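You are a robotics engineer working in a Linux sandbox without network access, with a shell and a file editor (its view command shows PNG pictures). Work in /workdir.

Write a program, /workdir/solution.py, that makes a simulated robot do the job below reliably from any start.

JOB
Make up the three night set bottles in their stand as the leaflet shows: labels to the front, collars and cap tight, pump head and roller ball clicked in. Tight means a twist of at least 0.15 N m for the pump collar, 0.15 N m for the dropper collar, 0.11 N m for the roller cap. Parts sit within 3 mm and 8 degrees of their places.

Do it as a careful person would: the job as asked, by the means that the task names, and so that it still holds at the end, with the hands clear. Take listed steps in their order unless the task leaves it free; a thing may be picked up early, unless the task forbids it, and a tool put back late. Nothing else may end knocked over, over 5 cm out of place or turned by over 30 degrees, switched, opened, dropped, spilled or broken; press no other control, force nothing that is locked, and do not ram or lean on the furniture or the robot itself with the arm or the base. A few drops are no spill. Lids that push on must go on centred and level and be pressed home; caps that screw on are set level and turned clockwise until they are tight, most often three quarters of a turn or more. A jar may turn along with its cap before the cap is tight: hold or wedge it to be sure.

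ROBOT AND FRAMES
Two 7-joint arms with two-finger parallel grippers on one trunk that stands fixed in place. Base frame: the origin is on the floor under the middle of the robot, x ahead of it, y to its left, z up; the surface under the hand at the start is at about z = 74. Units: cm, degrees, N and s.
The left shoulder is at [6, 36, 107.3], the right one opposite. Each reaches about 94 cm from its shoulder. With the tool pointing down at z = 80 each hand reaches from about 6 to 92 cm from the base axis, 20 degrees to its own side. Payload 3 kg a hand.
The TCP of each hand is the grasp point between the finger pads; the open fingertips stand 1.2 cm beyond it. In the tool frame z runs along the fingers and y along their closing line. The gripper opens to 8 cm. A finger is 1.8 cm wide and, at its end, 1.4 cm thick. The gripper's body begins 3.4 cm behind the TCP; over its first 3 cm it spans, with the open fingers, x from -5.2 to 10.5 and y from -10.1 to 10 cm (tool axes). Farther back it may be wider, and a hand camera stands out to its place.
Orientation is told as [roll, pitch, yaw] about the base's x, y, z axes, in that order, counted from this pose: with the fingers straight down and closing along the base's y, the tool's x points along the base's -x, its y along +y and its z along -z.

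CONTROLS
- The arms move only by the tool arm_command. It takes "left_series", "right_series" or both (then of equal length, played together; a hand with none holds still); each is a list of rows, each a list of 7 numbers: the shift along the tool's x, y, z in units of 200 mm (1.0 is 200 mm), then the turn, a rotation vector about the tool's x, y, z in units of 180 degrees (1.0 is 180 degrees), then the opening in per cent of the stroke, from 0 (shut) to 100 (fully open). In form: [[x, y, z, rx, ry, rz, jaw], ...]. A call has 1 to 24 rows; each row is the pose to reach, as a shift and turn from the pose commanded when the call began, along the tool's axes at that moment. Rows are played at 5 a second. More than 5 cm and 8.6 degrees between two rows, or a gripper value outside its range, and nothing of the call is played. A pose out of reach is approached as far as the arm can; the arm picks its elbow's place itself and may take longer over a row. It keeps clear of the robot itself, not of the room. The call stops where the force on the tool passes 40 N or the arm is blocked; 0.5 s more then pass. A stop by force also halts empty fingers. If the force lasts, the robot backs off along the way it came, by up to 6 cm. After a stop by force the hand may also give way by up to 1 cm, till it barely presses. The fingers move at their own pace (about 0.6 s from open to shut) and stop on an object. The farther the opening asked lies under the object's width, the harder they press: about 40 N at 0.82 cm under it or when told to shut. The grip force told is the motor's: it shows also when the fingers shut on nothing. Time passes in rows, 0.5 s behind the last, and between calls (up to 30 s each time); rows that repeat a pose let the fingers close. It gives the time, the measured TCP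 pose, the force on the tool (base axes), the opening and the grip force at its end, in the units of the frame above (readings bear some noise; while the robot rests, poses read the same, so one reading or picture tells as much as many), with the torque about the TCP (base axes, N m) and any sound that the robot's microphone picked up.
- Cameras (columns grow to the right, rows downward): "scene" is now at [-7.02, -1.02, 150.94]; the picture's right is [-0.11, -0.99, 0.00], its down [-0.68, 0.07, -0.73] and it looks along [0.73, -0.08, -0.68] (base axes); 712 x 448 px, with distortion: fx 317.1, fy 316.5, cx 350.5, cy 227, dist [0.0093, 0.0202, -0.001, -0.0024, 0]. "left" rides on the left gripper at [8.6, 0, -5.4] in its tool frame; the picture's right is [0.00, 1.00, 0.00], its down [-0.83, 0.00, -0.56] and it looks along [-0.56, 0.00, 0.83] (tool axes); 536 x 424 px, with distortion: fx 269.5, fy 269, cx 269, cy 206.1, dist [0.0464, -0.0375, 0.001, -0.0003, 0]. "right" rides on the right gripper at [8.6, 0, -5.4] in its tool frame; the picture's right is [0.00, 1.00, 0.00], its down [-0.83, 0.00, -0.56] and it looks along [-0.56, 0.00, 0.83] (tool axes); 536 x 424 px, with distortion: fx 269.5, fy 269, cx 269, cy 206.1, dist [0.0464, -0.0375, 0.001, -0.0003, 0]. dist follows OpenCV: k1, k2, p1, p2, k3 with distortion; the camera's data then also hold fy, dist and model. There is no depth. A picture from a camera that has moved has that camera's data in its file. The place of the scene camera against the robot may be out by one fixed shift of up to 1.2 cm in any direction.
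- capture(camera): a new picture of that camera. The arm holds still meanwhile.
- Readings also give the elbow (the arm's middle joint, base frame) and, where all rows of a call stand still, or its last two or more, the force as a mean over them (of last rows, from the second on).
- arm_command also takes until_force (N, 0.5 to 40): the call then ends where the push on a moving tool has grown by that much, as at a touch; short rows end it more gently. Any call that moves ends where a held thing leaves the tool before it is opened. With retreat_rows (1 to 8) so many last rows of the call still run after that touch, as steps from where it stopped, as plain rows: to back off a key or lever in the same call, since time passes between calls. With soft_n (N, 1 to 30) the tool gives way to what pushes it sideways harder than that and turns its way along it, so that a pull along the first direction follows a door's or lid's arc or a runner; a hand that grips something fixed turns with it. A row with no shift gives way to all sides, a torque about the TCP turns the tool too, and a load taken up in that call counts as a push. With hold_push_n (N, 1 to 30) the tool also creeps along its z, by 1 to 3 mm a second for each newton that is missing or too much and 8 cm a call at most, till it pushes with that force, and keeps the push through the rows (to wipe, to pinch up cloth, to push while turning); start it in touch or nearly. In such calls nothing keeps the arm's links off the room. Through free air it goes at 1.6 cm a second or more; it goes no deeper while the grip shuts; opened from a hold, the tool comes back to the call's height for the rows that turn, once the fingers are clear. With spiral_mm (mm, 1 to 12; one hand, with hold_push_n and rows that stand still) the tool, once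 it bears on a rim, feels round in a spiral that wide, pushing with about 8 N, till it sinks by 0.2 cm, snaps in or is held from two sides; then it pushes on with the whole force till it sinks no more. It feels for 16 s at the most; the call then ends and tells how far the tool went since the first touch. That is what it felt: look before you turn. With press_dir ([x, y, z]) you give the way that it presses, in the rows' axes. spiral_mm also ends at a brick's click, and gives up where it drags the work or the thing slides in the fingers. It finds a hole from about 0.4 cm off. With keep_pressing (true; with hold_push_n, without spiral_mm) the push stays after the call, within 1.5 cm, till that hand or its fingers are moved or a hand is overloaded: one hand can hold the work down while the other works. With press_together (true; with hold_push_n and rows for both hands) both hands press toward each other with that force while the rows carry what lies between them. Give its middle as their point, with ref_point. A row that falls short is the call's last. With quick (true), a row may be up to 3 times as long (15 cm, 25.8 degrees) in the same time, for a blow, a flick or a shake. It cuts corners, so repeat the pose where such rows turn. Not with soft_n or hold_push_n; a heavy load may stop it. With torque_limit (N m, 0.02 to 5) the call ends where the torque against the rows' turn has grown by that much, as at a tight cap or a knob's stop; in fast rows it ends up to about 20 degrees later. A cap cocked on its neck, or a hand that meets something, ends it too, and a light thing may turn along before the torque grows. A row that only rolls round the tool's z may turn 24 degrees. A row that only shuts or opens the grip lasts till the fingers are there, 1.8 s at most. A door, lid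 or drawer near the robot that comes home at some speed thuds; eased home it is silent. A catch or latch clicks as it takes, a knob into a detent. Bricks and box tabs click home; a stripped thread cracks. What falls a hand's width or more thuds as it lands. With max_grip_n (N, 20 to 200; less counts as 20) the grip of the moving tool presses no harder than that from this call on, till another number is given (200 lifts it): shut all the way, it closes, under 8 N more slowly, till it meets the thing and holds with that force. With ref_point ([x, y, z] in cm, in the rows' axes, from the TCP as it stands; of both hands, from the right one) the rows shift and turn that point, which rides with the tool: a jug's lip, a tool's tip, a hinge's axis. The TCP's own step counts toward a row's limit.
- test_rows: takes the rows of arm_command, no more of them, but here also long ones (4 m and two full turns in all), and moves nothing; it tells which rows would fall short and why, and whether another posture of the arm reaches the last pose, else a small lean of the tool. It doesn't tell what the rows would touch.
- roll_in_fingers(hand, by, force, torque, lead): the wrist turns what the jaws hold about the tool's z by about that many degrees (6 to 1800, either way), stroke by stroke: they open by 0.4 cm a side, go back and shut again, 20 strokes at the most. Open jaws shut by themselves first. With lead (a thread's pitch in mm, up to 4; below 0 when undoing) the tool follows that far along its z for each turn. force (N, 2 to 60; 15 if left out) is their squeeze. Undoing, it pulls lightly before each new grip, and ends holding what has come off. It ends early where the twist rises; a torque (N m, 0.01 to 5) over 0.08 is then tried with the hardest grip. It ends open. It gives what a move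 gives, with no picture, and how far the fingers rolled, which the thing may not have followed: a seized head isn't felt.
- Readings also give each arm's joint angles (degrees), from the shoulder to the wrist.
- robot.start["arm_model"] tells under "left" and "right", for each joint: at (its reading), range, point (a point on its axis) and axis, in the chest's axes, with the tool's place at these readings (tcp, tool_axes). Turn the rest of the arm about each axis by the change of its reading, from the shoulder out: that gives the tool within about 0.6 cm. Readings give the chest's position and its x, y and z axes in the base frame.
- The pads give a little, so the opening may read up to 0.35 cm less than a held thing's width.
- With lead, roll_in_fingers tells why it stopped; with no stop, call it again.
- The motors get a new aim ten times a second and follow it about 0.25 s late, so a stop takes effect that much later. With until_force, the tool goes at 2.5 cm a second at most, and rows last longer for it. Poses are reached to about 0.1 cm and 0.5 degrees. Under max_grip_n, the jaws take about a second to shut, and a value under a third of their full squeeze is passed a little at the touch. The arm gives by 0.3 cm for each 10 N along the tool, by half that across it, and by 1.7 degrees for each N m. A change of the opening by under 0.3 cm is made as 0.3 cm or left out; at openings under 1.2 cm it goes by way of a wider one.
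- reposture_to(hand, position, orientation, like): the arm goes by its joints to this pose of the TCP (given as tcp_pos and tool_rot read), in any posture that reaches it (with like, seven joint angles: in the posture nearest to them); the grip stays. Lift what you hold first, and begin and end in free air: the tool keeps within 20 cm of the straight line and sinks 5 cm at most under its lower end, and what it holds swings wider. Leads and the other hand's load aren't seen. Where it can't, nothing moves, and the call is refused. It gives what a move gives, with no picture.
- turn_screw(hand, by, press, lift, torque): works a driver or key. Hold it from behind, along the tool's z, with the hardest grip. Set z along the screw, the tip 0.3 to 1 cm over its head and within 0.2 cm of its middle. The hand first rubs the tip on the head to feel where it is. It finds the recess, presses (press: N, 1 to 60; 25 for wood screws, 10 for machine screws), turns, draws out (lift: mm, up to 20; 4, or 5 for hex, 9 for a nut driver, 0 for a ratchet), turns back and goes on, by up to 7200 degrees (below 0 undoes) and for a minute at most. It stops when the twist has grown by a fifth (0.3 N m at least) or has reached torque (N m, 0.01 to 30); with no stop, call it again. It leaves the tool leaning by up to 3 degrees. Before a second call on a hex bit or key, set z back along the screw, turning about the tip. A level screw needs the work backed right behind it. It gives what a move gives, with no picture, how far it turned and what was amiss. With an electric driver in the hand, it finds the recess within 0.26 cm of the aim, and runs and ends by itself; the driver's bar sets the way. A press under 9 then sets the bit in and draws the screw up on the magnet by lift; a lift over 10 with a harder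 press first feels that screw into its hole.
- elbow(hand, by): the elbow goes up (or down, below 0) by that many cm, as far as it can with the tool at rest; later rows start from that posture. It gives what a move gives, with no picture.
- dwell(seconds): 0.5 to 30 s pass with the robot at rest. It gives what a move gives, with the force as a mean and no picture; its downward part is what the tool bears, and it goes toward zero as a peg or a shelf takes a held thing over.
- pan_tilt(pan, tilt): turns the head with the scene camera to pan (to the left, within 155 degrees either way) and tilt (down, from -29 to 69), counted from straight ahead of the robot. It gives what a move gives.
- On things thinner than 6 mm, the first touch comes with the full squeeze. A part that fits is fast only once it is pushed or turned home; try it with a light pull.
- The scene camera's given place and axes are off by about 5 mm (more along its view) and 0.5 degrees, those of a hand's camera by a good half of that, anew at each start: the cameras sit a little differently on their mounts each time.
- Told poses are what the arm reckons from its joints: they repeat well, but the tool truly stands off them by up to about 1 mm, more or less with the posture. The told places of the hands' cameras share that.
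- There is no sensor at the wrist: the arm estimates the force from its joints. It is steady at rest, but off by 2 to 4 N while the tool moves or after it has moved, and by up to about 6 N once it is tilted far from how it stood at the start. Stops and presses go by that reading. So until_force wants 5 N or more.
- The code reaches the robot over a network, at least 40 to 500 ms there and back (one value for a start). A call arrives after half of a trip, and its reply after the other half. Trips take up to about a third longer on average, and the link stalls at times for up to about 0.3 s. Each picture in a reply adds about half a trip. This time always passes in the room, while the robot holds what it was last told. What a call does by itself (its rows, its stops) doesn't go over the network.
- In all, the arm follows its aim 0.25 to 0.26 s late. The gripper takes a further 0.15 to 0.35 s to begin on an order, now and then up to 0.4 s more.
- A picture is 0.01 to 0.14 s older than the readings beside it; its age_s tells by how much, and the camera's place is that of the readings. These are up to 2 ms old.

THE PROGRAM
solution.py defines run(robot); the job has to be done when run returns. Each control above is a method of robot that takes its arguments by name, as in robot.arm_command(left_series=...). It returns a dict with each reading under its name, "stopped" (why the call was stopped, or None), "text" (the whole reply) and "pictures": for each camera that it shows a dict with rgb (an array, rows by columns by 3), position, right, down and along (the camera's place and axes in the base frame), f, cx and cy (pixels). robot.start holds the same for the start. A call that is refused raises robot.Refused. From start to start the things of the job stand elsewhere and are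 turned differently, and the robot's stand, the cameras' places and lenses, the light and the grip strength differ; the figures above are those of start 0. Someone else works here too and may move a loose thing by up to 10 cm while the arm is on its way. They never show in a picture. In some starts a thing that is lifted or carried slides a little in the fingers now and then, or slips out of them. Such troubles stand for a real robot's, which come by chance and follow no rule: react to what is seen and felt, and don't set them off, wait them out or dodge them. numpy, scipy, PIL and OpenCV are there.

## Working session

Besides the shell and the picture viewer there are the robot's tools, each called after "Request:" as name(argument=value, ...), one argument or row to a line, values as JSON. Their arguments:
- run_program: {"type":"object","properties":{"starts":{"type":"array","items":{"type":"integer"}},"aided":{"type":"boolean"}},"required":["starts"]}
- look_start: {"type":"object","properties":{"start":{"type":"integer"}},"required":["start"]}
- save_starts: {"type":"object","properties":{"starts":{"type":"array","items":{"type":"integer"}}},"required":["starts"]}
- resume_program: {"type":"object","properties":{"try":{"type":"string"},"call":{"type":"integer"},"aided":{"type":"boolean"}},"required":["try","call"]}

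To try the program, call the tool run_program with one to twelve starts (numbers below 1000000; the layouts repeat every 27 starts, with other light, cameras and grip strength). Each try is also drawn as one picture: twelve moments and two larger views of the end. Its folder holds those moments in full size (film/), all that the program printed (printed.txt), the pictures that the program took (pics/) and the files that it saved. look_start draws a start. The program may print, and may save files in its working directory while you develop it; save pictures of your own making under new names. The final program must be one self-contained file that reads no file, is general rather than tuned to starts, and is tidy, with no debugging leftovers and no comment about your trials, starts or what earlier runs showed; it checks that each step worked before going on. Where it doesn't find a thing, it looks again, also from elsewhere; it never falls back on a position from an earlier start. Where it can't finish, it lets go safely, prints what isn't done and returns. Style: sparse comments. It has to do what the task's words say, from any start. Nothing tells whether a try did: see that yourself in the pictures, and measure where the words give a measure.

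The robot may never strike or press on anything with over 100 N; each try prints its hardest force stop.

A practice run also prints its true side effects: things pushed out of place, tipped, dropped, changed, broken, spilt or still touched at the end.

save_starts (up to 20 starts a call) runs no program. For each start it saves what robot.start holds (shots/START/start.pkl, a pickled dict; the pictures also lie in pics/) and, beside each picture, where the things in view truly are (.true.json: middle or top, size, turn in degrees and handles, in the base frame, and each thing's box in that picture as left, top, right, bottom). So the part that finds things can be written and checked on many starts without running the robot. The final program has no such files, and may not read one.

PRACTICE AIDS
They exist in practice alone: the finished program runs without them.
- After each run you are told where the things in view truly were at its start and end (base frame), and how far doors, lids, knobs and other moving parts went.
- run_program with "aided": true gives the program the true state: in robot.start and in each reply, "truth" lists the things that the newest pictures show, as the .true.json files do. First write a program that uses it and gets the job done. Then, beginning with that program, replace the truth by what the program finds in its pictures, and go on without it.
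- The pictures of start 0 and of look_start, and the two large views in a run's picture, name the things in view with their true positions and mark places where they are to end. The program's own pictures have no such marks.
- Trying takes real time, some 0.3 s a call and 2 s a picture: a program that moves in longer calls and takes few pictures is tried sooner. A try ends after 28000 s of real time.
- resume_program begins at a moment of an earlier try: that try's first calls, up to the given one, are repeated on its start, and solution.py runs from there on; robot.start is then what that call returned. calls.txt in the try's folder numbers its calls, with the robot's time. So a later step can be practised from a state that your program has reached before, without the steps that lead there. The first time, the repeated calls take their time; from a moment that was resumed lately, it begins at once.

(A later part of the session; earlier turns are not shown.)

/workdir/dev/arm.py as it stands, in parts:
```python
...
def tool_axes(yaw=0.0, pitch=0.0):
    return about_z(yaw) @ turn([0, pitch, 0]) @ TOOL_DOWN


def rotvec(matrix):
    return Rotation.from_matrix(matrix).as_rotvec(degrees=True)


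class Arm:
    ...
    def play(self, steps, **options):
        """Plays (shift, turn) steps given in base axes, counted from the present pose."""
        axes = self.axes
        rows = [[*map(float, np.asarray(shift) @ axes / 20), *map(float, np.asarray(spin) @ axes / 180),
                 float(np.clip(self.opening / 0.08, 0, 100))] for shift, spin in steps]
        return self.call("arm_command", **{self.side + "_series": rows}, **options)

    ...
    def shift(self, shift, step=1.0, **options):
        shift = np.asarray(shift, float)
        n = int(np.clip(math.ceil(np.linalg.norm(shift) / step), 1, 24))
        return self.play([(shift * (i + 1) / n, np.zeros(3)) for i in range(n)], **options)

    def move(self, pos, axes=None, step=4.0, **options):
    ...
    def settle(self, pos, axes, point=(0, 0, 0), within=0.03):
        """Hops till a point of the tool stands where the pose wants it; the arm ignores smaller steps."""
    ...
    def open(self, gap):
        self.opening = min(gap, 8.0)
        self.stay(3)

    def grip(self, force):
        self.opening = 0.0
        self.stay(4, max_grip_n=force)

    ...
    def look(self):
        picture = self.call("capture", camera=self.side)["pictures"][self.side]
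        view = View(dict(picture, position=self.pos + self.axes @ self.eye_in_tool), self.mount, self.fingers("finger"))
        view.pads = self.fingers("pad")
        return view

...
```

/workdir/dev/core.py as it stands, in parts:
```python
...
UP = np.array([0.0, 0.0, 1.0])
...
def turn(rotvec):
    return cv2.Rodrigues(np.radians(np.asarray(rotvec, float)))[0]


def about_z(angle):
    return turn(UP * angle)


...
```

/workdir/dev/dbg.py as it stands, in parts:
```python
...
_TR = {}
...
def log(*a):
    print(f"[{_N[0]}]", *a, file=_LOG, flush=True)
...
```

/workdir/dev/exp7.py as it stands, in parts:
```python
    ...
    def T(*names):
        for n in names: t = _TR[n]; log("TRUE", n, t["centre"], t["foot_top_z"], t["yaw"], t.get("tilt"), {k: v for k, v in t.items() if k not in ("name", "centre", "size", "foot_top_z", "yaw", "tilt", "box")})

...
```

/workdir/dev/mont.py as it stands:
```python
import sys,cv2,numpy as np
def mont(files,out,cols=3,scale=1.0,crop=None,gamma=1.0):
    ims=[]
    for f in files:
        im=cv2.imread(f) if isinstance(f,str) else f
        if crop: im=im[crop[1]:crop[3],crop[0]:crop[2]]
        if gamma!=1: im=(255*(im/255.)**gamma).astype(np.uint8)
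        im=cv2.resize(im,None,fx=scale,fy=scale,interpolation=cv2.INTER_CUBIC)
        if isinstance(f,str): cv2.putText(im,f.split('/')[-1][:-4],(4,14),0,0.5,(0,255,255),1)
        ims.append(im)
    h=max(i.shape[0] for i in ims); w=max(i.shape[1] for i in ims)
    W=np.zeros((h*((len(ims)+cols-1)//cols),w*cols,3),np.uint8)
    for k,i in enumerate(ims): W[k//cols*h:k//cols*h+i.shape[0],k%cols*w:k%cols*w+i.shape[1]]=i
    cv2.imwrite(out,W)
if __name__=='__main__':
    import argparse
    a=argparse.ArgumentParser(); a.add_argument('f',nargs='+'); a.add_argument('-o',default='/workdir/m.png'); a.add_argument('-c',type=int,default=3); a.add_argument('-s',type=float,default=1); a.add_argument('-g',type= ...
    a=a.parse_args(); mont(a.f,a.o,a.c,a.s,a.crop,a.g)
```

```bash
cd /workdir; cat dev/sl.sh dev/build.sh; ls runs/019_start3 | head -30; cat runs/019_start3/log.txt | cut -c1-260 | tail -50; tail -15 runs/019_start3/calls.txt | cut -c1-200
```

```text
#!/bin/bash
# short log
grep -E "^\[[0-9]+\] [A-Zgh]|roll0|spiral|hold_push|torque_limit|sound|click|Error|reach|${2:-zzzz}" /workdir/runs/$1*/log.txt | sed -E 's/ +/ /g; s/the commanded pose.*//; s/the force on the tool changed by as much as was asked/F/; s/ \{\}$//; s/\((left|right) hand\)//' | cut -c1-260
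#!/bin/bash
cd /workdir/dev; cat "$@" > ../solution.py; python3 -m py_compile ../solution.py
calls.txt
film
film.png
log.txt
pics
printed.txt
solution.py
v0010.pkl
v0012.pkl
v0014.pkl
v0017.pkl
v0020.pkl
v0022.pkl
v0032.pkl
v0037.pkl
v0039.pkl
v0045.pkl
v0051.pkl
v0057.pkl
[23]   228s l arm_1  p[69.   36.99 89.53] r[-0.1, 0.0, -0.1] F[-2.2, -1.4, 2.2] Tz-0.11 g4.59/0.0 stops so far: 1, the hardest at 56 N
[24]   230s l arm_7  p[69.12 37.07 76.48] r[0.5, -0.3, -0.1] F[-1.5, -0.7, 3.6] Tz0.08 g4.59/0.1 stops so far: 1, the hardest at 56 N
[25]   230s l arm_2  p[68.99 36.89 76.16] r[-0.1, 0.1, 0.3] F[-0.4, -0.6, -0.4] Tz-0.17 g4.59/0.0 stops so far: 1, the hardest at 56 N
[26]   231s l arm_2  p[69.1  36.97 76.19] r[-0.1, 0.1, 0.3] F[-1.1, -1.3, 1.2] Tz-0.17 g4.59/0.1 stops so far: 1, the hardest at 56 N
[27]   233s l arm_4 {'max_grip_n': 40} p[69.1  37.   76.19] r[-0.1, 0.1, 0.3] F[-1.3, -1.3, 1.3] Tz-0.17 g3.13/32.1 stops so far: 1, the hardest at 56 N
[27] grasp [ 0.04  -0.014  1.782]
[28]   234s l arm_4  p[69.1  37.   78.15] r[-0.1, 0.1, 0.3] F[-1.0, -0.1, 2.2] Tz0.17 g3.13/32.3 stops so far: 1, the hardest at 56 N
[29]   237s l arm_9  p[69.06 37.02 97.05] r[-0.1, 0.1, 0.3] F[2.1, -1.6, -0.3] Tz-0.1 g3.13/32.4 stops so far: 1, the hardest at 56 N
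[30]   240s l arm_14  p[73.43 10.57 97.03] r[-0.2, 0.3, 75.3] F[-0.9, 0.0, 1.9] Tz-0.15 g3.13/32.1 stops so far: 1, the hardest at 56 N
[31]   241s l arm_3  p[73.33 10.59 92.59] r[-0.1, 0.3, 75.9] F[1.1, -1.5, 0.1] Tz-0.07 g3.13/32.0 stops so far: 1, the hardest at 56 N
[32]   capture left
[32] HELD pump collar moved [ 0.106 -0.009 -0.158] [ 0. -2.  0.] score 0.52 0.54 gap 3.13
[33]   243s l arm_3  p[73.4  10.63 90.71] r[0.0, -0.2, 75.9] F[-1.3, 0.0, 2.6] Tz-0.01 g3.13/32.3 stops so far: 1, the hardest at 56 N
[34]   244s l arm_2  p[73.41 10.62 90.33] r[0.1, -0.2, 75.9] F[-2.4, -1.6, 1.0] Tz-0.03 g3.13/31.4 stops so far: 1, the hardest at 56 N
[34] hover miss [-0.006  0.028  0.216]
[35]   246s l arm_9 {'until_force': 6} p[73.45 10.65 87.64] r[0.1, -0.2, 75.9] F[-0.6, -1.0, 2.3] Tz-0.01 g3.13/31.9 stops so far: 1, the hardest at 56 N
[36]   251s l arm_19 {'until_force': 6} p[73.51 10.63 86.24] r[0.1, -0.2, 75.9] F[-0.5, -0.4, 2.8] Tz0.01 g3.13/31.8 stops so far: 1, the hardest at 56 N stopped in row 19 (left hand): the force on the tool changed by as much as was asked; the commanded pose n
[36] DOWN pump collar left 0.03
[37]   capture left
[37] TRUE pump collar [73.5, 10.5, 85.4] [84.4, 86.3] -14.0 0 {}
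[38]   256s l arm_24 {'hold_push_n': 10, 'torque_limit': 0.4} p[73.47 10.52 86.21] r[0.4, -0.1, -164.3] F[-3.0, 1.4, 9.7] Tz-0.03 g3.13/32.0 stops so far: 1, the hardest at 56 N
[39]   capture left
[39] TRUE pump collar [73.6, 10.5, 85.3] [84.4, 86.3] 105.0 0 {}
[39] TRUE pump stem [73.6, 10.6, 83.1] [77.9, 88.3] -102.0 0 {}
[39] TRUE lotion bottle [73.5, 10.6, 79.8] [74.8, 84.9] -95.0 1 {}
[40]   258s l arm_3  p[73.55 10.49 86.2 ] r[0.3, -0.2, -164.4] F[-0.9, -0.1, -0.3] Tz0.07 g4.24/0.1 stops so far: 1, the hardest at 56 N
[41]   263s l arm_21  p[73.47 10.57 85.69] r[0.5, -0.1, -44.4] F[-2.8, 1.7, 4.1] Tz-0.21 g4.24/0.1 stops so far: 1, the hardest at 56 N
[42]   268s l arm_21  p[73.58 10.5  86.19] r[0.0, 0.1, 75.8] F[-2.4, 0.8, 0.7] Tz0.01 g4.24/0.1 stops so far: 1, the hardest at 56 N
[43]   269s l arm_4 {'max_grip_n': 40} p[73.58 10.5  86.19] r[0.0, 0.1, 75.7] F[-2.5, 0.5, 0.5] Tz0.01 g3.13/32.2 stops so far: 1, the hardest at 56 N
[44]   275s l arm_24 {'hold_push_n': 20, 'torque_limit': 0.4} p[73.67 10.5  85.97] r[0.2, 0.6, -164.0] F[-6.4, 3.4, 20.7] Tz0.23 g3.16/31.7 stops so far: 1, the hardest at 56 N
[45]   capture left
[45] TRUE pump collar [73.6, 10.5, 85.3] [84.4, 86.3] -133.0 1 {}
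[45] TRUE pump stem [73.7, 10.6, 83.1] [77.8, 88.3] -121.0 1 {}
[45] TRUE lotion bottle [73.5, 10.5, 79.8] [74.8, 84.9] -95.0 1 {}
[46]   278s l arm_3  p[73.76 10.51 86.03] r[0.2, 0.6, -164.0] F[-3.2, -0.7, -1.2] Tz0.04 g4.24/0.0 stops so far: 1, the hardest at 56 N
[47]   282s l arm_21  p[73.54 10.54 84.88] r[-0.1, 1.3, -44.2] F[-1.2, 0.1, 2.8] Tz-0.15 g4.24/0.1 stops so far: 1, the hardest at 56 N
[48]   287s l arm_21  p[73.74 10.54 85.96] r[-0.1, 0.3, 75.3] F[-0.7, -0.8, 0.4] Tz0.0 g4.24/0.1 stops so far: 1, the hardest at 56 N
[49]   289s l arm_4 {'max_grip_n': 40} p[73.73 10.52 85.96] r[-0.1, 0.3, 75.4] F[-0.5, -1.7, 0.2] Tz-0.06 g3.16/32.2 stops so far: 1, the hardest at 56 N
[50]   292s l arm_24 {'hold_push_n': 28, 'torque_limit': 0.4} p[73.92 10.41 85.49] r[-0.5, 0.0, 20.8] F[-4.0, -1.3, 3.7] Tz-0.11 g3.1/30.5 stops so far: 1, the hardest at 56 N stopped in row 6 (left hand): the torque grew by the amount asked; the commanded pos
[51]   capture left
[51] TRUE pump collar [73.9, 10.4, 85.3] [84.2, 86.3] -146.0 3 {}
[51] TRUE pump stem [73.9, 10.4, 83.0] [77.7, 88.2] -50.0 2 {}
[51] TRUE lotion bottle [73.6, 10.5, 79.9] [74.8, 85.0] -94.0 3 {}
[52]   293s l arm_3  p[73.92 10.44 85.38] r[-0.5, -0.1, 20.8] F[-1.2, -0.3, 0.3] Tz-0.04 g4.21/0.0 stops so far: 1, the hardest at 56 N
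[53]   296s l arm_10  p[73.95 10.42 85.37] r[0.0, 0.1, 75.8] F[-1.3, -0.3, 1.1] Tz0.15 g4.21/0.0 stops so far: 1, the hardest at 56 N
[54]   298s l arm_4 {'max_grip_n': 40} p[73.92 10.41 85.38] r[0.3, 0.1, 75.8] F[-3.7, -0.6, 2.0] Tz-0.02 g3.13/32.2 stops so far: 1, the hardest at 56 N
[55]   299s l arm_3  p[73.96 10.42 85.37] r[-0.2, -0.1, 75.8] F[-1.7, -1.0, 1.8] Tz-0.06 g4.02/0.1 stops so far: 1, the hardest at 56 N
[56]   300s l arm_4  p[73.9  10.42 89.38] r[-0.2, -0.1, 75.8] F[0.8, 0.1, -1.0] Tz-0.09 g4.02/0.1 stops so far: 1, the hardest at 56 N
[57]   capture left
[57] TRUE pump collar [73.4, 10.6, 85.2] [84.3, 86.1] -145.0 0 {}
171 269.3 s arm_command
172 275.1 s arm_command
173 275.2 s capture
174 277.6 s arm_command
175 282.3 s arm_command
176 287.1 s arm_command
177 288.8 s arm_command
178 291.7 s arm_command
179 291.8 s capture
180 293.2 s arm_command
181 295.9 s arm_command
182 297.6 s arm_command
183 299.2 s arm_command
184 300.5 s arm_command
185 300.6 s capture
```

```bash
cd /workdir; cat dev/exp3.py | sed -n 1,200p | tail -50; cat start0/pics/000_scene.json; ls shots/0 shots/0/pics; cat shots/0/pics/*scene*.true.json | head -c 3000
```

```text
        held = hover(a, held, s.world((at, 0, STAND_TOP)), s.yaw, np.zeros(3))
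        down(a, held, s.pos[2] + POCKET_FLOOR); leave(a, name, 2 * half)
        placed[name] = world(a, held)

    def insert(a, name, mouth, height, width, lead, yaw, goal, force=20, pickyaw=0, **k):
        held = pick(a, name, height, pickyaw, width, force, name != "pump head")
        w = world(a, held)
        held = hover(a, held, mouth, w.yaw + yaw - a.yaw if name != "pump head" else yaw, np.array([0, 0, -lead]))
        down(a, held, goal, **k)
        return held

    def roll(a, name, by, torque, n=3):
        for i in range(n):
            r = a.call("roll_in_fingers", hand=a.side, by=by, force=15, torque=torque, lead=3); a.opening = a.gap; a.look(); T(name)
            if "stopped:" in r["text"]: break

    put_bottle(L, "lotion bottle", 0, 1.4); home(L)
    put_bottle(R, "serum bottle", 90, .7); home(R)
    put_bottle(L, "eye gel bottle", 0, .8)
    a = L; sy = stand[a].yaw + 90
    mouth = measure(a, "lotion bottle", sy)
    held = insert(a, "pump stem", mouth, 1.5, 1.2, 7.8, sy, mouth[2], push=12); leave(a, "pump stem", 1.2)
    held = insert(a, "pump collar", mouth + UP * 2.6, 1.75, 3.2, 0, sy, mouth[2] - .9)
    roll(a, "pump collar", 720, .2); leave(a, "pump collar", 3.6)
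    held = insert(a, "pump head", mouth + UP * 2.6, 1.5, 1.8, 0, stand[a].yaw, mouth[2] + 1.5, force=40, pickyaw=_TR["pump head"]["yaw"] + 90, push=10, spiral=2)
    for f in (15, 25, 35):
        r = a.shift([0, 0, -1.5], .1, until_force=f); a.look(); T("pump head", "pump stem")
        if "click" in r["text"]: break
    leave(a, "pump head", 1.8); home(L)
    a = R; sy = stand[a].yaw + 180
    mouth = measure(a, "serum bottle", sy, 95)
    held = insert(a, "pipette", mouth, 1.7, 1.2, 6.0, sy, mouth[2], push=12); leave(a, "pipette", 1.2)
    held = insert(a, "dropper collar", mouth + UP * 3.2, 2.1, 2.6, 0, sy + 50, mouth[2] - .9)
    for i in range(12):
        z0 = a.pos[2]
        r = a.play([(UP * -.3 * (k + 1) * 4 / 360, UP * -4 * (k + 1)) for k in range(24)], torque_limit=.3); st = r["stopped"]
        a.look(); T("dropper collar")
        if st: break
        a.open(3.4); a.move(a.pos, tool_axes(sy + 50)); a.grip(20)
    leave(a, "dropper collar", 2.6)
    sy -= 90
    mouth = measure(a, "eye gel bottle", sy, 95)
    held = insert(a, "roller ball", mouth, 1.32, 1.5, .8, sy, mouth[2] + .3, force=40, push=10, spiral=2)
    for f in (15, 25, 35):
        r = a.shift([0, 0, -1.2], .1, until_force=f); a.look(); T("roller ball")
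        if "click" in r["text"]: break
    leave(a, "roller ball", 1.5)
    held = insert(a, "roller cap", mouth + UP * 1.3, 3.0, 2.4, 0, sy, mouth[2] - .9)
    roll(a, "roller cap", 720, .15); leave(a, "roller cap", 2.8)
    a.move([*a.pos[:2], 97]); a.look_at(stand[a].world((0, 0, 8)), 24); home(R)
{"position": [-7.02, -1.02, 150.94], "right": [-0.1081, -0.9941, 0.0], "down": [-0.6768, 0.0736, -0.7325], "along": [0.7282, -0.0792, -0.6808], "f": 317.1, "cx": 350.5, "cy": 227.0, "fy": 316.5, "dist": [0.0093, 0.0202, -0.001, -0.0024, 0], "model": "radial", "age_s": 0.096}shots/0:
pics
start.pkl

shots/0/pics:
000_left.json
000_left.png
000_left.true.json
000_right.json
000_right.png
000_right.true.json
000_scene.json
000_scene.png
000_scene.true.json
{"time_s": 0.0, "things": [{"name": "bottle stand", "centre": [73.5, -5.7, 75.4], "size": [20.0, 7.6, 2.8], "yaw": -97.0, "tilt": 0, "foot_top_z": [74.0, 76.8], "box": [312, 221, 371, 241]}, {"name": "lotion bottle", "centre": [76.3, 23.5, 79.4], "size": [3.8, 3.8, 10.0], "yaw": -72.0, "tilt": 0, "foot_top_z": [74.4, 84.4], "box": [247, 210, 265, 238]}, {"name": "serum bottle", "centre": [77.0, -25.6, 78.4], "size": [3.2, 3.2, 8.0], "yaw": -111.0, "tilt": 0, "foot_top_z": [74.4, 82.4], "box": [391, 204, 402, 225]}, {"name": "eye gel bottle", "centre": [76.9, 13.0, 78.0], "size": [2.6, 2.6, 7.2], "yaw": -98.0, "tilt": 0, "foot_top_z": [74.4, 81.6], "box": [283, 213, 293, 233]}, {"name": "pump stem", "centre": [76.4, 30.0, 79.8], "size": [2.3, 2.3, 10.4], "yaw": -86.0, "tilt": 0, "foot_top_z": [74.6, 85.0], "box": [230, 212, 238, 220]}, {"name": "dropper pipette", "centre": [77.2, -42.6, 79.2], "size": [1.7, 1.7, 9.2], "yaw": -91.0, "tilt": 0, "foot_top_z": [74.6, 83.8], "box": [441, 198, 447, 207]}, {"name": "pump collar", "centre":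 [69.1, 25.5, 75.3], "size": [3.2, 3.2, 1.8], "yaw": -86.0, "tilt": 0, "foot_top_z": [74.4, 76.2], "box": [244, 241, 255, 252]}, {"name": "pump head", "centre": [69.9, 16.4, 75.3], "size": [1.8, 3.3, 1.8], "yaw": -16.0, "tilt": 0, "foot_top_z": [74.4, 76.2], "box": [272, 239, 282, 246]}, {"name": "dropper collar", "centre": [70.0, -28.9, 75.3], "size": [2.6, 2.6, 1.8], "yaw": -91.0, "tilt": 0, "foot_top_z": [74.4, 76.2], "box": [405, 229, 413, 237]}, {"name": "roller ball", "centre": [70.2, -42.4, 75.7], "size": [1.5, 1.5, 2.2], "yaw": -91.0, "tilt": 0, "foot_top_z": [74.6, 76.8]}, {"name": "roller cap", "centre": [73.8, -35.0, 76.0], "size": [2.4, 2.4, 3.2], "yaw": -91.0, "tilt": 0, "foot_top_z": [74.4, 77.6], "box": [419, 217, 428, 228]}, {"name": "left serum tray", "centre": [73.5, 20.3, 78.2], "size": [27.0, 16.0, 8.4], "yaw": -86.0, "tilt": 0, "foot_top_z": [74.0, 82.4], "box": [224, 217, 308, 261]}, {"name": "right serum tray", "centre": [73.9, -33.0, 77.3], "size": [27.0, 16.0, 6.6], "yaw": -91.0, "tilt": 0, "foot_top_z": [74.0, 80.6], "box": [378, 206, 460, 245]}]}
```

```bash
cd /workdir; ls runs/00[2-6]*/ runs/002_start1/pics runs/004*/pics runs/005*/pics pics | head -100; cat dev/lv.py dev/off.py
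```

```text
pics:

runs/002_start1/:
pics

runs/002_start1/pics:
000_left.json
000_left.png
000_right.json
000_right.png
000_scene.json
000_scene.png

runs/004_start22/:
a0.pkl
a0.png
calls.txt
film
film.png
l101_-9.pkl
l101_-9.png
l101_13.pkl
l101_13.png
l101_2.pkl
l101_2.png
l86_-9.pkl
l86_-9.png
l86_13.pkl
l86_13.png
l86_2.pkl
l86_2.png
l93_-9.pkl
l93_-9.png
l93_13.pkl
l93_13.png
l93_2.pkl
l93_2.png
pics
printed.txt
solution.py

runs/004_start22/pics:
000_left.json
000_left.png
000_right.json
000_right.png
000_scene.json
000_scene.png
002_left.json
002_left.png
004_left.json
004_left.png
007_left.json
007_left.png
009_left.json
009_left.png
011_left.json
011_left.png
013_left.json
013_left.png
016_left.json
016_left.png
018_left.json
018_left.png
020_left.json
020_left.png
022_left.json
022_left.png

runs/005_start12/:
Lobl.pkl
Lobl.png
Lobl2.pkl
Lobl2.png
Lobl3.pkl
Lobl3.png
Lside0.pkl
Lside0.png
Lside1.pkl
Lside1.png
Lside2.pkl
Lside2.png
Ltop.pkl
Ltop.png
Robl.pkl
Robl.png
Robl2.pkl
Robl2.png
Robl3.pkl
Robl3.png
Rside0.pkl
Rside0.png
Rside1.pkl
Rside1.png
Rside2.pkl
Rside2.png
Rtop.pkl
Rtop.png
Sobl.pkl
Sobl.png
import sys,pickle,glob,numpy as np,cv2
from mont import mont
def loadv(run,n):
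    p,st,side,mount,eye=pickle.load(open(f'{run}/v{n:04d}.pkl','rb')); p['rgb']=cv2.imdecode(p['rgb'],1); return p,st,side,mount,eye
if __name__=='__main__':
    import argparse
    a=argparse.ArgumentParser(); a.add_argument('run'); a.add_argument('n',nargs='+',type=int); a.add_argument('-c',type=int,default=4); a.add_argument('-s',type=float,default=1.5); a.add_argument('-g',type=float,default=.65); a.add_argument('--crop',type=int,nargs=4,default=[130,40,410,330]); a.add_argument('-o',default='/workdir/m.png')
    a=a.parse_args(); run=glob.glob('/workdir/runs/'+a.run+'*')[0]; ims=[]
    for n in a.n:
        im=cv2.rotate(loadv(run,n)[0]['rgb'][...,::-1],cv2.ROTATE_180)[a.crop[1]:a.crop[3],a.crop[0]:a.crop[2]].copy(); cv2.putText(im,str(n),(3,12),0,.4,(0,255,255)); ims.append(im)
    mont(ims,a.o,a.c,a.s,gamma=a.g)
# offline loader of program parts
import pickle,glob,os,sys,time
exec(''.join(open('/workdir/dev/'+f).read() for f in PARTS))
from lv import loadv
from mont import mont
np.set_printoptions(suppress=True,linewidth=200,precision=3)
class FakeArm(Arm):
    def __init__(s,st,side,mount=None,eye=(8.6,0,-5.4)): s.readings=st; s.side=side; s.sign=1 if side=='left' else -1; s.mount=np.zeros(6) if mount is None else mount; s.eye_in_tool=np.array(eye)
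    def call(s,c,**k): return {'pictures':{s.side:s.pic}}
def getview(run,n,mount=None):
    run=glob.glob('/workdir/runs/'+run+'*')[0]
    p,st,side,m,eye=loadv(run,n); a=FakeArm(st,side,m if mount is None else mount,eye); a.pic=p; v=a.look(); v.arm=a; return v
def oldview(f,side,mount=None):
    p,tr,st=pickle.load(open(f,'rb')); st['truth']=tr; a=FakeArm(st,side,mount); a.pic=p; v=a.look(); v.arm=a; return v
NAMES={'bottle stand':'stand','dropper pipette':'pipette'}
def truths(st):
    t=st['truth']; out={}
    for x in (t if isinstance(t,list) else t['things']):
        n=NAMES.get(x['name'],x['name']); p=np.array(x['centre'],float); p[2]=x['foot_top_z'][0]; R=about_z(x['yaw'])
        if n=='pump head': p+=R@[0,.75,0]
        p[2]+={'pump stem':7.8,'pipette':6.0,'roller ball':.8}.get(n,0); out[n]=Body(SHAPES.get(n),p,R)
    return out
def draw(view,bodies,others=(),scale=3,crop=None,gamma=.7):
    im=(255*(view.rgb[...,::-1]/255.)**gamma).astype(np.uint8)
    im=cv2.resize(im,None,fx=scale,fy=scale,interpolation=cv2.INTER_CUBIC); allp=[np.zeros((0,2))]
    for b in bodies:
        i,px,n=view.edges_of(b,others); allp.append(px)
        for q in px: cv2.circle(im,tuple(np.round(((q+.5)*scale-.5)*8).astype(int)),6,(0,255,255),-1,cv2.LINE_AA,3)
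    if crop:
        a=np.vstack(allp); c=(a.min(0)+a.max(0))/2 if len(a) else view.size/2
        x,y=np.clip(c-np.array(crop)/2,0,view.size-crop).astype(int)
        im=im[y*scale:(y+crop[1])*scale,x*scale:(x+crop[0])*scale]
    return cv2.rotate(im,cv2.ROTATE_180)
```

View /workdir/start0/pics/000_scene.png

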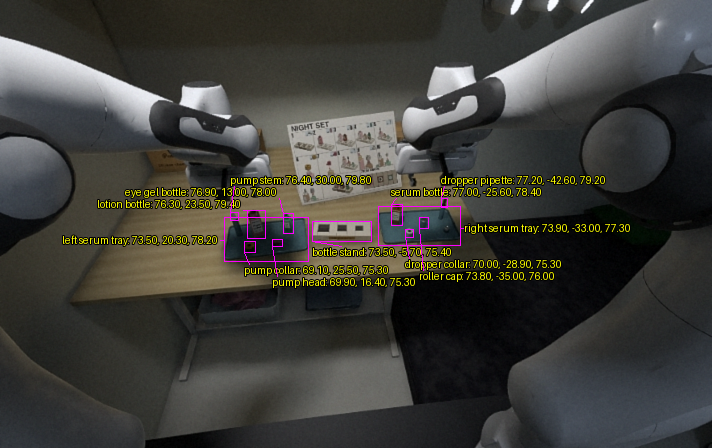

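```bash
cd /workdir; python3 -c "
import cv2,numpy as np
ims=[cv2.rotate(cv2.imread(f'runs/004_start22/{n}.png'),cv2.ROTATE_180) for n in ('l101_13','l101_2','l93_13','l93_2','l86_13','l86_2')]
m=np.vstack([np.hstack(ims[i:i+2]) for i in (0,2,4)])
cv2.imwrite('m.png',(255*(m/255.)**.7).astype(np.uint8)); print(m.shape)"
```

```text
(1272, 1072, 3)
```

View /workdir/m.png

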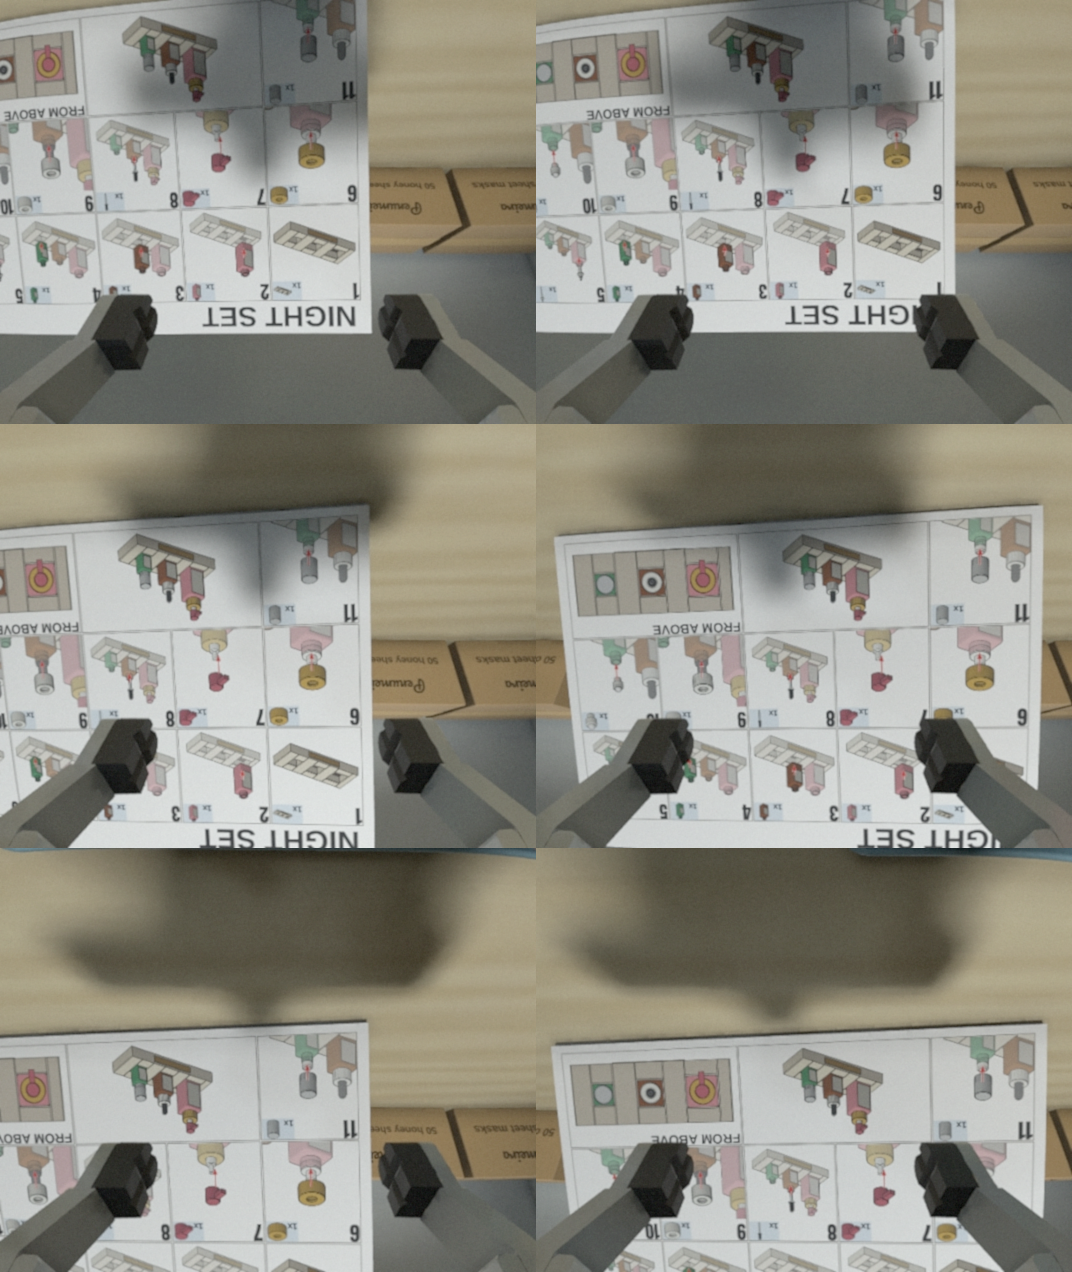

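```bash
cd /workdir/dev; cat head5.py > exp7.py; cat >> exp7.py <<'EOF'

    a = L
    C = np.array([73.42, 10.57, 85.5])
    a.opening = 4.6
    a.move(C + UP * 2, tool_axes(75)); a.move(C + UP * .3, tool_axes(75), 1); a.settle(C, tool_axes(75))
    a.grip(60); a.look(); T("pump collar", "pump stem", "lotion bottle")
    for lim in (.3, .45, .6, .8, 1.0, 1.0, 1.3, 1.3, 1.3):
        y0 = a.yaw
        r = a.play([(UP * -.3 * (k + 1) * 4 / 360, UP * -4 * (k + 1)) for k in range(24)], torque_limit=lim)
        log("TURNED", y0 - a.yaw, r.get("heard"), r["left_ft_torque"])
        a.look(); T("pump collar", "pump stem", "lotion bottle")
        if a.yaw < -60:
            a.open(4.4); a.move(a.pos, tool_axes(75)); a.settle(np.r_[C[:2], a.pos[2]], tool_axes(75)); a.grip(60)
    a.open(4.4); a.shift([0, 0, 4]); a.look(); T("pump collar", "pump stem", "lotion bottle")
EOF
./build.sh core.py shapes.py arm.py calib.py dbg.py exp7.py
```

```text
(no output)
```

Request:
resume_program(
  try="019_start3",
  call=185,
  aided=true,
)

```text
start 3: the program ran to its end; ended at 404 s after 45 calls; force stops 1, the hardest at 56 N; side effects: none; picture: runs/032_start3/film.png
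truly, at the start (base frame, cm): bottle stand middle [72.9, 4.2, 75.4], turned -94.0 degrees; lotion bottle middle [76.0, 34.5, 79.4], turned -76.0 degrees; serum bottle middle [77.2, -14.7, 78.4], turned -104.0 degrees; eye gel bottle middle [76.0, 24.0, 78.0], turned -102.0 degrees; pump stem middle [76.5, 41.0, 79.8], turned -90.0 degrees; dropper pipette middle [79.5, -31.5, 79.2], turned -84.0 degrees; pump collar middle [69.0, 37.0, 75.3], turned -90.0 degrees; pump head middle [69.2, 27.8, 75.3], turned -20.0 degrees; dropper collar middle [70.6, -18.9, 75.3], turned -84.0 degrees; roller ball middle [72.6, -32.3, 75.7], turned -84.0 degrees; roller cap middle [75.2, -24.5, 76.0], turned -84.0 degrees; left serum tray middle [73.0, 31.5, 78.2], turned -90.0 degrees; right serum tray middle [75.0, -22.5, 77.3], turned -84.0 degrees
truly, at the end (base frame, cm): bottle stand middle [72.9, 4.2, 75.4], turned -95.0 degrees; lotion bottle middle [73.4, 10.6, 79.8], turned -96.0 degrees; serum bottle middle [72.9, 4.2, 78.8], turned -95.0 degrees; eye gel bottle middle [72.5, -1.8, 78.4], turned -95.0 degrees; pump stem middle [73.6, 10.5, 82.2], turned -146.0 degrees; dropper pipette middle [79.5, -31.5, 79.2], turned -84.0 degrees; pump collar middle [73.4, 10.6, 84.5], turned 168.0 degrees; pump head middle [69.2, 27.8, 75.3], turned -20.0 degrees; dropper collar middle [70.6, -18.9, 75.3], turned -84.0 degrees; roller ball middle [72.6, -32.3, 75.7], turned -84.0 degrees; roller cap middle [75.2, -24.5, 76.0], turned -84.0 degrees; left serum tray middle [73.0, 31.5, 78.2], turned -90.0 degrees; night set leaflet middle [105.0, 15.0, 87.3], turned -88.0 degrees; right serum tray middle [75.0, -22.5, 77.3], turned -84.0 degrees
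```

```bash
cd /workdir; cat runs/032_start3/log.txt | sed -E 's/stops so far: 1, the hardest at 56 N//; s/ +/ /g' | cut -c1-230
```

```text
[1] 302s l arm_1 p[73.42 10.54 87.53] r[0.2, 0.1, 74.8] F[-0.9, -0.8, -1.2] Tz0.09 g4.62/0.0 
[2] 303s l arm_3 p[73.44 10.58 85.78] r[0.2, 0.1, 74.8] F[0.4, -0.7, 1.5] Tz0.03 g4.62/0.1 
[3] 304s l arm_2 p[73.43 10.6 85.55] r[0.2, 0.1, 74.8] F[-0.2, 0.3, 3.0] Tz-0.07 g4.62/0.0 
[4] 306s l arm_4 {'max_grip_n': 60} p[73.43 10.63 85.51] r[-0.2, -0.1, 75.2] F[-0.8, 0.6, 1.8] Tz-0.16 g3.1/31.9 
[5] capture left
[5] TRUE pump collar [73.4, 10.6, 85.2] [84.3, 86.1] -145.0 0 {}
[5] TRUE pump stem [73.6, 10.6, 82.9] [77.7, 88.1] -48.0 1 {}
[5] TRUE lotion bottle [73.4, 10.6, 79.8] [74.8, 84.8] -95.0 0 {}
[6] 307s l arm_24 {'torque_limit': 0.3} p[73.46 10.6 85.51] r[-0.2, 0.0, 68.5] F[-2.2, -1.0, -0.3] Tz0.11 g3.1/31.9 stopped in row 3 (left hand): the torque grew by the amount asked; the commanded pose is now the measured one
[6] TURNED 6.699650932909066 None [0.13, -0.02, 0.11]
[7] capture left
[7] TRUE pump collar [73.5, 10.6, 85.2] [84.3, 86.1] -151.0 1 {}
[7] TRUE pump stem [73.6, 10.6, 82.9] [77.7, 88.1] -50.0 1 {}
[7] TRUE lotion bottle [73.4, 10.6, 79.8] [74.8, 84.8] -95.0 1 {}
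[8] 313s l arm_24 {'torque_limit': 0.45} p[73.44 10.58 85.39] r[-0.5, 0.1, -27.1] F[-1.2, 0.3, -1.4] Tz0.04 g3.1/31.8 
[8] TURNED 95.59912731366407 None [-0.02, -0.06, 0.04]
[9] capture left
[9] TRUE pump collar [73.4, 10.6, 85.1] [84.2, 86.0] 113.0 0 {}
[9] TRUE pump stem [73.6, 10.5, 82.8] [77.6, 88.0] -69.0 2 {}
[9] TRUE lotion bottle [73.4, 10.6, 79.8] [74.8, 84.8] -96.0 0 {}
[10] 319s l arm_24 {'torque_limit': 0.6} p[73.43 10.62 85.33] r[-0.4, 0.2, -123.2] F[-4.6, -1.8, 1.0] Tz-0.01 g3.1/32.4 
[10] TURNED 96.09947640308566 None [0.4, -0.02, -0.01]
[11] capture left
[11] TRUE pump collar [73.4, 10.6, 85.0] [84.1, 85.9] 17.0 0 {}
[11] TRUE pump stem [73.5, 10.6, 82.7] [77.5, 88.0] -78.0 2 {}
[11] TRUE lotion bottle [73.4, 10.6, 79.8] [74.8, 84.8] -96.0 0 {}
[12] 320s l arm_3 p[73.49 10.59 85.34] r[-0.4, 0.3, -123.2] F[-3.5, -0.9, 2.2] Tz-0.05 g4.4/0.0 
[13] 324s l arm_18 p[73.44 10.54 85.31] r[-0.5, 0.2, -24.3] F[-0.7, 0.0, 2.0] Tz-0.08 g4.4/0.1 
[14] 328s l arm_18 p[73.53 10.66 85.36] r[0.2, 0.1, 75.0] F[-0.1, 0.1, 0.7] Tz-0.06 g4.4/0.0 
[15] 329s l arm_2 p[73.49 10.55 85.34] r[0.1, 0.1, 75.0] F[-2.9, -0.9, 0.9] Tz0.04 g4.4/0.0 
[16] 330s l arm_2 p[73.4 10.59 85.39] r[0.1, 0.1, 75.0] F[-0.6, -1.3, 1.6] Tz0.02 g4.4/0.0 
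[17] 332s l arm_4 {'max_grip_n': 60} p[73.38 10.59 85.39] r[0.3, -0.1, 75.0] F[-1.0, -0.2, 1.3] Tz-0.04 g3.13/31.4 
[18] 338s l arm_24 {'torque_limit': 0.8} p[73.42 10.62 85.33] r[0.6, -0.4, -20.7] F[-1.3, -0.1, 0.9] Tz-0.03 g3.13/31.7 
[18] TURNED 95.69633469400051 None [-0.14, 0.04, -0.03]
[19] capture left
[19] TRUE pump collar [73.5, 10.6, 84.9] [84.0, 85.8] -79.0 0 {}
[19] TRUE pump stem [73.6, 10.6, 82.7] [77.4, 87.9] -98.0 2 {}
[19] TRUE lotion bottle [73.5, 10.6, 79.8] [74.8, 84.8] -97.0 0 {}
[20] 343s l arm_24 {'torque_limit': 1.0} p[73.45 10.63 85.26] r[0.5, -0.5, -117.0] F[-0.7, -2.3, 1.5] Tz0.01 g3.13/31.7 
[20] TURNED 96.29982553078945 None [0.16, 0.21, 0.01]
[21] capture left
[21] TRUE pump collar [73.4, 10.6, 84.9] [84.0, 85.8] -174.0 0 {}
[21] TRUE pump stem [73.6, 10.5, 82.6] [77.3, 87.8] -111.0 2 {}
[21] TRUE lotion bottle [73.4, 10.6, 79.8] [74.8, 84.8] -96.0 0 {}
[22] 345s l arm_3 p[73.45 10.63 85.25] r[0.5, -0.5, -117.0] F[-0.6, -2.5, 1.3] Tz0.0 g4.43/0.0 
[23] 349s l arm_17 p[73.41 10.58 85.19] r[0.2, -0.6, -21.1] F[-2.7, 0.0, 1.5] Tz-0.08 g4.43/0.1 
[24] 353s l arm_17 p[73.44 10.55 85.31] r[-0.1, -0.2, 75.3] F[-1.4, -2.0, -0.8] Tz-0.12 g4.43/0.0 
[25] 355s l arm_4 {'max_grip_n': 60} p[73.41 10.69 85.28] r[-0.1, -0.2, 75.2] F[-0.4, -3.0, -0.3] Tz-0.07 g3.1/31.9 
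[26] 361s l arm_24 {'torque_limit': 1.0} p[73.47 10.64 85.21] r[0.1, -0.1, -20.8] F[-2.1, -1.8, 1.4] Tz0.05 g3.1/32.1 
[26] TURNED 95.99947640149024 None [0.35, -0.14, 0.05]
[27] capture left
[27] TRUE pump collar [73.4, 10.7, 84.8] [83.9, 85.7] 89.0 0 {}
[27] TRUE pump stem [73.6, 10.6, 82.5] [77.3, 87.7] -129.0 2 {}
[27] TRUE lotion bottle [73.4, 10.6, 79.8] [74.8, 84.8] -96.0 1 {}
[28] 366s l arm_24 {'torque_limit': 1.3} p[73.48 10.61 85.1 ] r[0.2, -0.4, -116.5] F[-0.6, -0.1, 0.4] Tz0.27 g3.1/32.1 
[28] TURNED 95.6987782752835 None [-0.08, -0.01, 0.27]
[29] capture left
[29] TRUE pump collar [73.5, 10.6, 84.7] [83.8, 85.6] -6.0 0 {}
[29] TRUE pump stem [73.6, 10.6, 82.4] [77.2, 87.7] -144.0 1 {}
[29] TRUE lotion bottle [73.5, 10.6, 79.8] [74.8, 84.8] -97.0 0 {}
[30] 368s l arm_3 p[73.48 10.61 85.1 ] r[0.2, -0.4, -117.0] F[-0.5, 0.2, 0.5] Tz0.11 g4.4/0.0 
[31] 372s l arm_17 p[73.45 10.66 85.09] r[0.2, -0.3, -20.5] F[-0.6, -0.2, 1.9] Tz0.04 g4.4/0.0 
[32] 376s l arm_17 p[73.49 10.5 85.15] r[-0.2, 0.0, 74.8] F[-2.3, -1.5, 0.8] Tz-0.2 g4.4/0.1 
[33] 377s l arm_2 p[73.45 10.58 85.11] r[-0.2, -0.1, 74.7] F[-2.0, -1.6, 1.0] Tz0.17 g4.4/0.1 
[34] 378s l arm_4 {'max_grip_n': 60} p[73.44 10.58 85.1 ] r[-0.4, -0.1, 74.7] F[-0.9, -1.4, 1.0] Tz0.08 g3.08/31.9 
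[35] 384s l arm_24 {'torque_limit': 1.3} p[73.5 10.64 85.04] r[-0.2, 0.4, -21.2] F[1.9, -0.4, 1.1] Tz0.3 g3.05/31.5 
[35] TURNED 95.89790559958116 None [0.17, -0.07, 0.3]
[36] capture left
[36] TRUE pump collar [73.4, 10.6, 84.6] [83.7, 85.6] -97.0 0 {}
[36] TRUE pump stem [73.6, 10.6, 82.4] [77.1, 87.6] -142.0 1 {}
[36] TRUE lotion bottle [73.4, 10.6, 79.8] [74.8, 84.8] -97.0 0 {}
[37] 389s l arm_24 {'torque_limit': 1.3} p[73.42 10.6 84.97] r[0.1, 0.3, -117.3] F[-0.3, -2.3, 2.7] Tz-0.09 g3.05/31.5 
[37] TURNED 96.1019198546451 None [0.3, -0.01, -0.09]
[38] capture left
[38] TRUE pump collar [73.5, 10.6, 84.6] [83.6, 85.5] 167.0 0 {}
[38] TRUE pump stem [73.6, 10.6, 82.3] [77.0, 87.5] -144.0 1 {}
[38] TRUE lotion bottle [73.5, 10.6, 79.8] [74.8, 84.8] -97.0 0 {}
[39] 391s l arm_3 p[73.43 10.6 84.97] r[0.1, 0.3, -117.3] F[-0.2, -2.1, 2.7] Tz-0.17 g4.35/0.0 
[40] 395s l arm_17 p[73.38 10.65 84.95] r[-0.2, 0.3, -21.1] F[-2.8, -1.7, 1.5] Tz-0.08 g4.35/0.1 
[41] 399s l arm_17 p[73.44 10.56 84.95] r[0.3, -0.3, 74.9] F[-1.7, -2.4, 0.2] Tz0.06 g4.35/0.1 
[42] 401s l arm_4 {'max_grip_n': 60} p[73.48 10.56 85.03] r[0.2, -0.3, 74.9] F[-2.3, -2.6, 0.6] Tz0.01 g3.13/31.9 
[43] 402s l arm_3 p[73.48 10.56 85.03] r[0.2, -0.3, 74.9] F[-2.6, -2.8, 0.3] Tz0.01 g4.43/0.0 
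[44] 404s l arm_4 p[73.43 10.59 88.98] r[0.2, -0.3, 74.9] F[-0.6, -0.4, 0.6] Tz0.14 g4.43/0.1 
[45] capture left
[45] TRUE pump collar [73.4, 10.6, 84.5] [83.6, 85.4] 168.0 0 {}
[45] TRUE pump stem [73.6, 10.5, 82.2] [77.0, 87.5] -146.0 1 {}
[45] TRUE lotion bottle [73.4, 10.6, 79.8] [74.8, 84.8] -96.0 0 {}
```

```bash
cd /workdir/dev; sed -n 160,168p ../runs/019_start3/calls.txt; cat head5.py > exp7.py; cat >> exp7.py <<'EOF'

    a = L
    C = np.array([73.42, 10.57, 86.2]); D = np.array([-.17, .05, -1]); Y = 75
    a.opening = 0
    def regrip():
        a.open(4.4); a.move(C + UP * .3, tool_axes(Y), 1); a.settle(C, tool_axes(Y)); a.grip(60)
    def check(tag):
        a.look(); T("pump collar", "pump stem", "lotion bottle")
        a.shift([0, 0, .6], .3); a.look()
        up = _TR["lotion bottle"]["foot_top_z"][0] > 74.95
        log("RESULT", tag, "ENGAGED" if up else "free", _TR["pump stem"]["foot_top_z"], _TR["pump collar"]["foot_top_z"])
        a.shift([0, 0, -.6], .3)
        return up
    def trial(tag, depth, side=lambda k: np.zeros(3), tilt=lambda k: np.zeros(3), dive=0):
        regrip()
        a.shift(D * depth, .5)
        rows = [(side(k) + D * dive * k, rotvec(turn(tilt(k)) @ about_z(-4 * k))) for k in range(1, 25)]
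        r = a.play(rows, torque_limit=1.0)
        if not r["stopped"]: a.shift(-D * depth - side(24) - D * dive * 24, .5)
        a.move(a.pos, tool_axes(a.yaw))
        return check(tag)
    circ = lambda r: lambda k: r * min(k / 3, 1, (24 - k) / 3) * np.array([math.cos(k * .6), math.sin(k * .6), 0])
    for tag, kw in (("straight", dict(depth=2.3)), ("side.3", dict(depth=1.9, side=circ(.3))), ("tilt3", dict(depth=1.9, tilt=circ(3))), ("side.6", dict(depth=1.9, side=circ(.6))), ("dive", dict(depth=1.9, dive=.3))):
        if trial(tag, **kw): break
    a.open(4.4); a.shift([0, 0, 4]); a.look(); T("pump collar", "pump stem", "lotion bottle")
EOF
./build.sh core.py shapes.py arm.py calib.py dbg.py exp7.py
```

```text
160 241.4 s capture
161 242.7 s arm_command
162 243.6 s arm_command
163 246.0 s arm_command
164 250.7 s arm_command
165 250.7 s capture
166 256.2 s arm_command
167 256.2 s capture
168 258.1 s arm_command
```

Request:
resume_program(
  try="019_start3",
  call=165,
  aided=true,
)

```text
start 3: the program ran to its end; ended at 348 s after 68 calls; force stops 2, the hardest at 56 N; side effects: none; picture: runs/033_start3/film.png
truly, at the start (base frame, cm): bottle stand middle [72.9, 4.2, 75.4], turned -94.0 degrees; lotion bottle middle [76.0, 34.5, 79.4], turned -76.0 degrees; serum bottle middle [77.2, -14.7, 78.4], turned -104.0 degrees; eye gel bottle middle [76.0, 24.0, 78.0], turned -102.0 degrees; pump stem middle [76.5, 41.0, 79.8], turned -90.0 degrees; dropper pipette middle [79.5, -31.5, 79.2], turned -84.0 degrees; pump collar middle [69.0, 37.0, 75.3], turned -90.0 degrees; pump head middle [69.2, 27.8, 75.3], turned -20.0 degrees; dropper collar middle [70.6, -18.9, 75.3], turned -84.0 degrees; roller ball middle [72.6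, -32.3, 75.7], turned -84.0 degrees; roller cap middle [75.2, -24.5, 76.0], turned -84.0 degrees; left serum tray middle [73.0, 31.5, 78.2], turned -90.0 degrees; right serum tray middle [75.0, -22.5, 77.3], turned -84.0 degrees
truly, at the end (base frame, cm): bottle stand middle [72.9, 4.2, 75.4], turned -95.0 degrees; lotion bottle middle [73.4, 10.6, 79.8], turned -95.0 degrees; serum bottle middle [72.9, 4.2, 78.8], turned -94.0 degrees; eye gel bottle middle [72.5, -1.8, 78.4], turned -94.0 degrees; pump stem middle [73.5, 10.6, 83.1], turned -150.0 degrees; dropper pipette middle [79.5, -31.5, 79.2], turned -84.0 degrees; pump collar middle [73.4, 10.6, 85.4], turned -59.0 degrees; pump head middle [69.2, 27.8, 75.3], turned -20.0 degrees; dropper collar middle [70.6, -18.9, 75.3], turned -84.0 degrees; roller ball middle [72.6, -32.3, 75.7], turned -84.0 degrees; roller cap middle [75.2, -24.5, 76.0], turned -84.0 degrees; left serum tray middle [73.0, 31.5, 78.2], turned -90.0 degrees; night set leaflet middle [105.0, 15.0, 87.3], turned -88.0 degrees; right serum tray middle [75.0, -22.5, 77.3], turned -84.0 degrees
```

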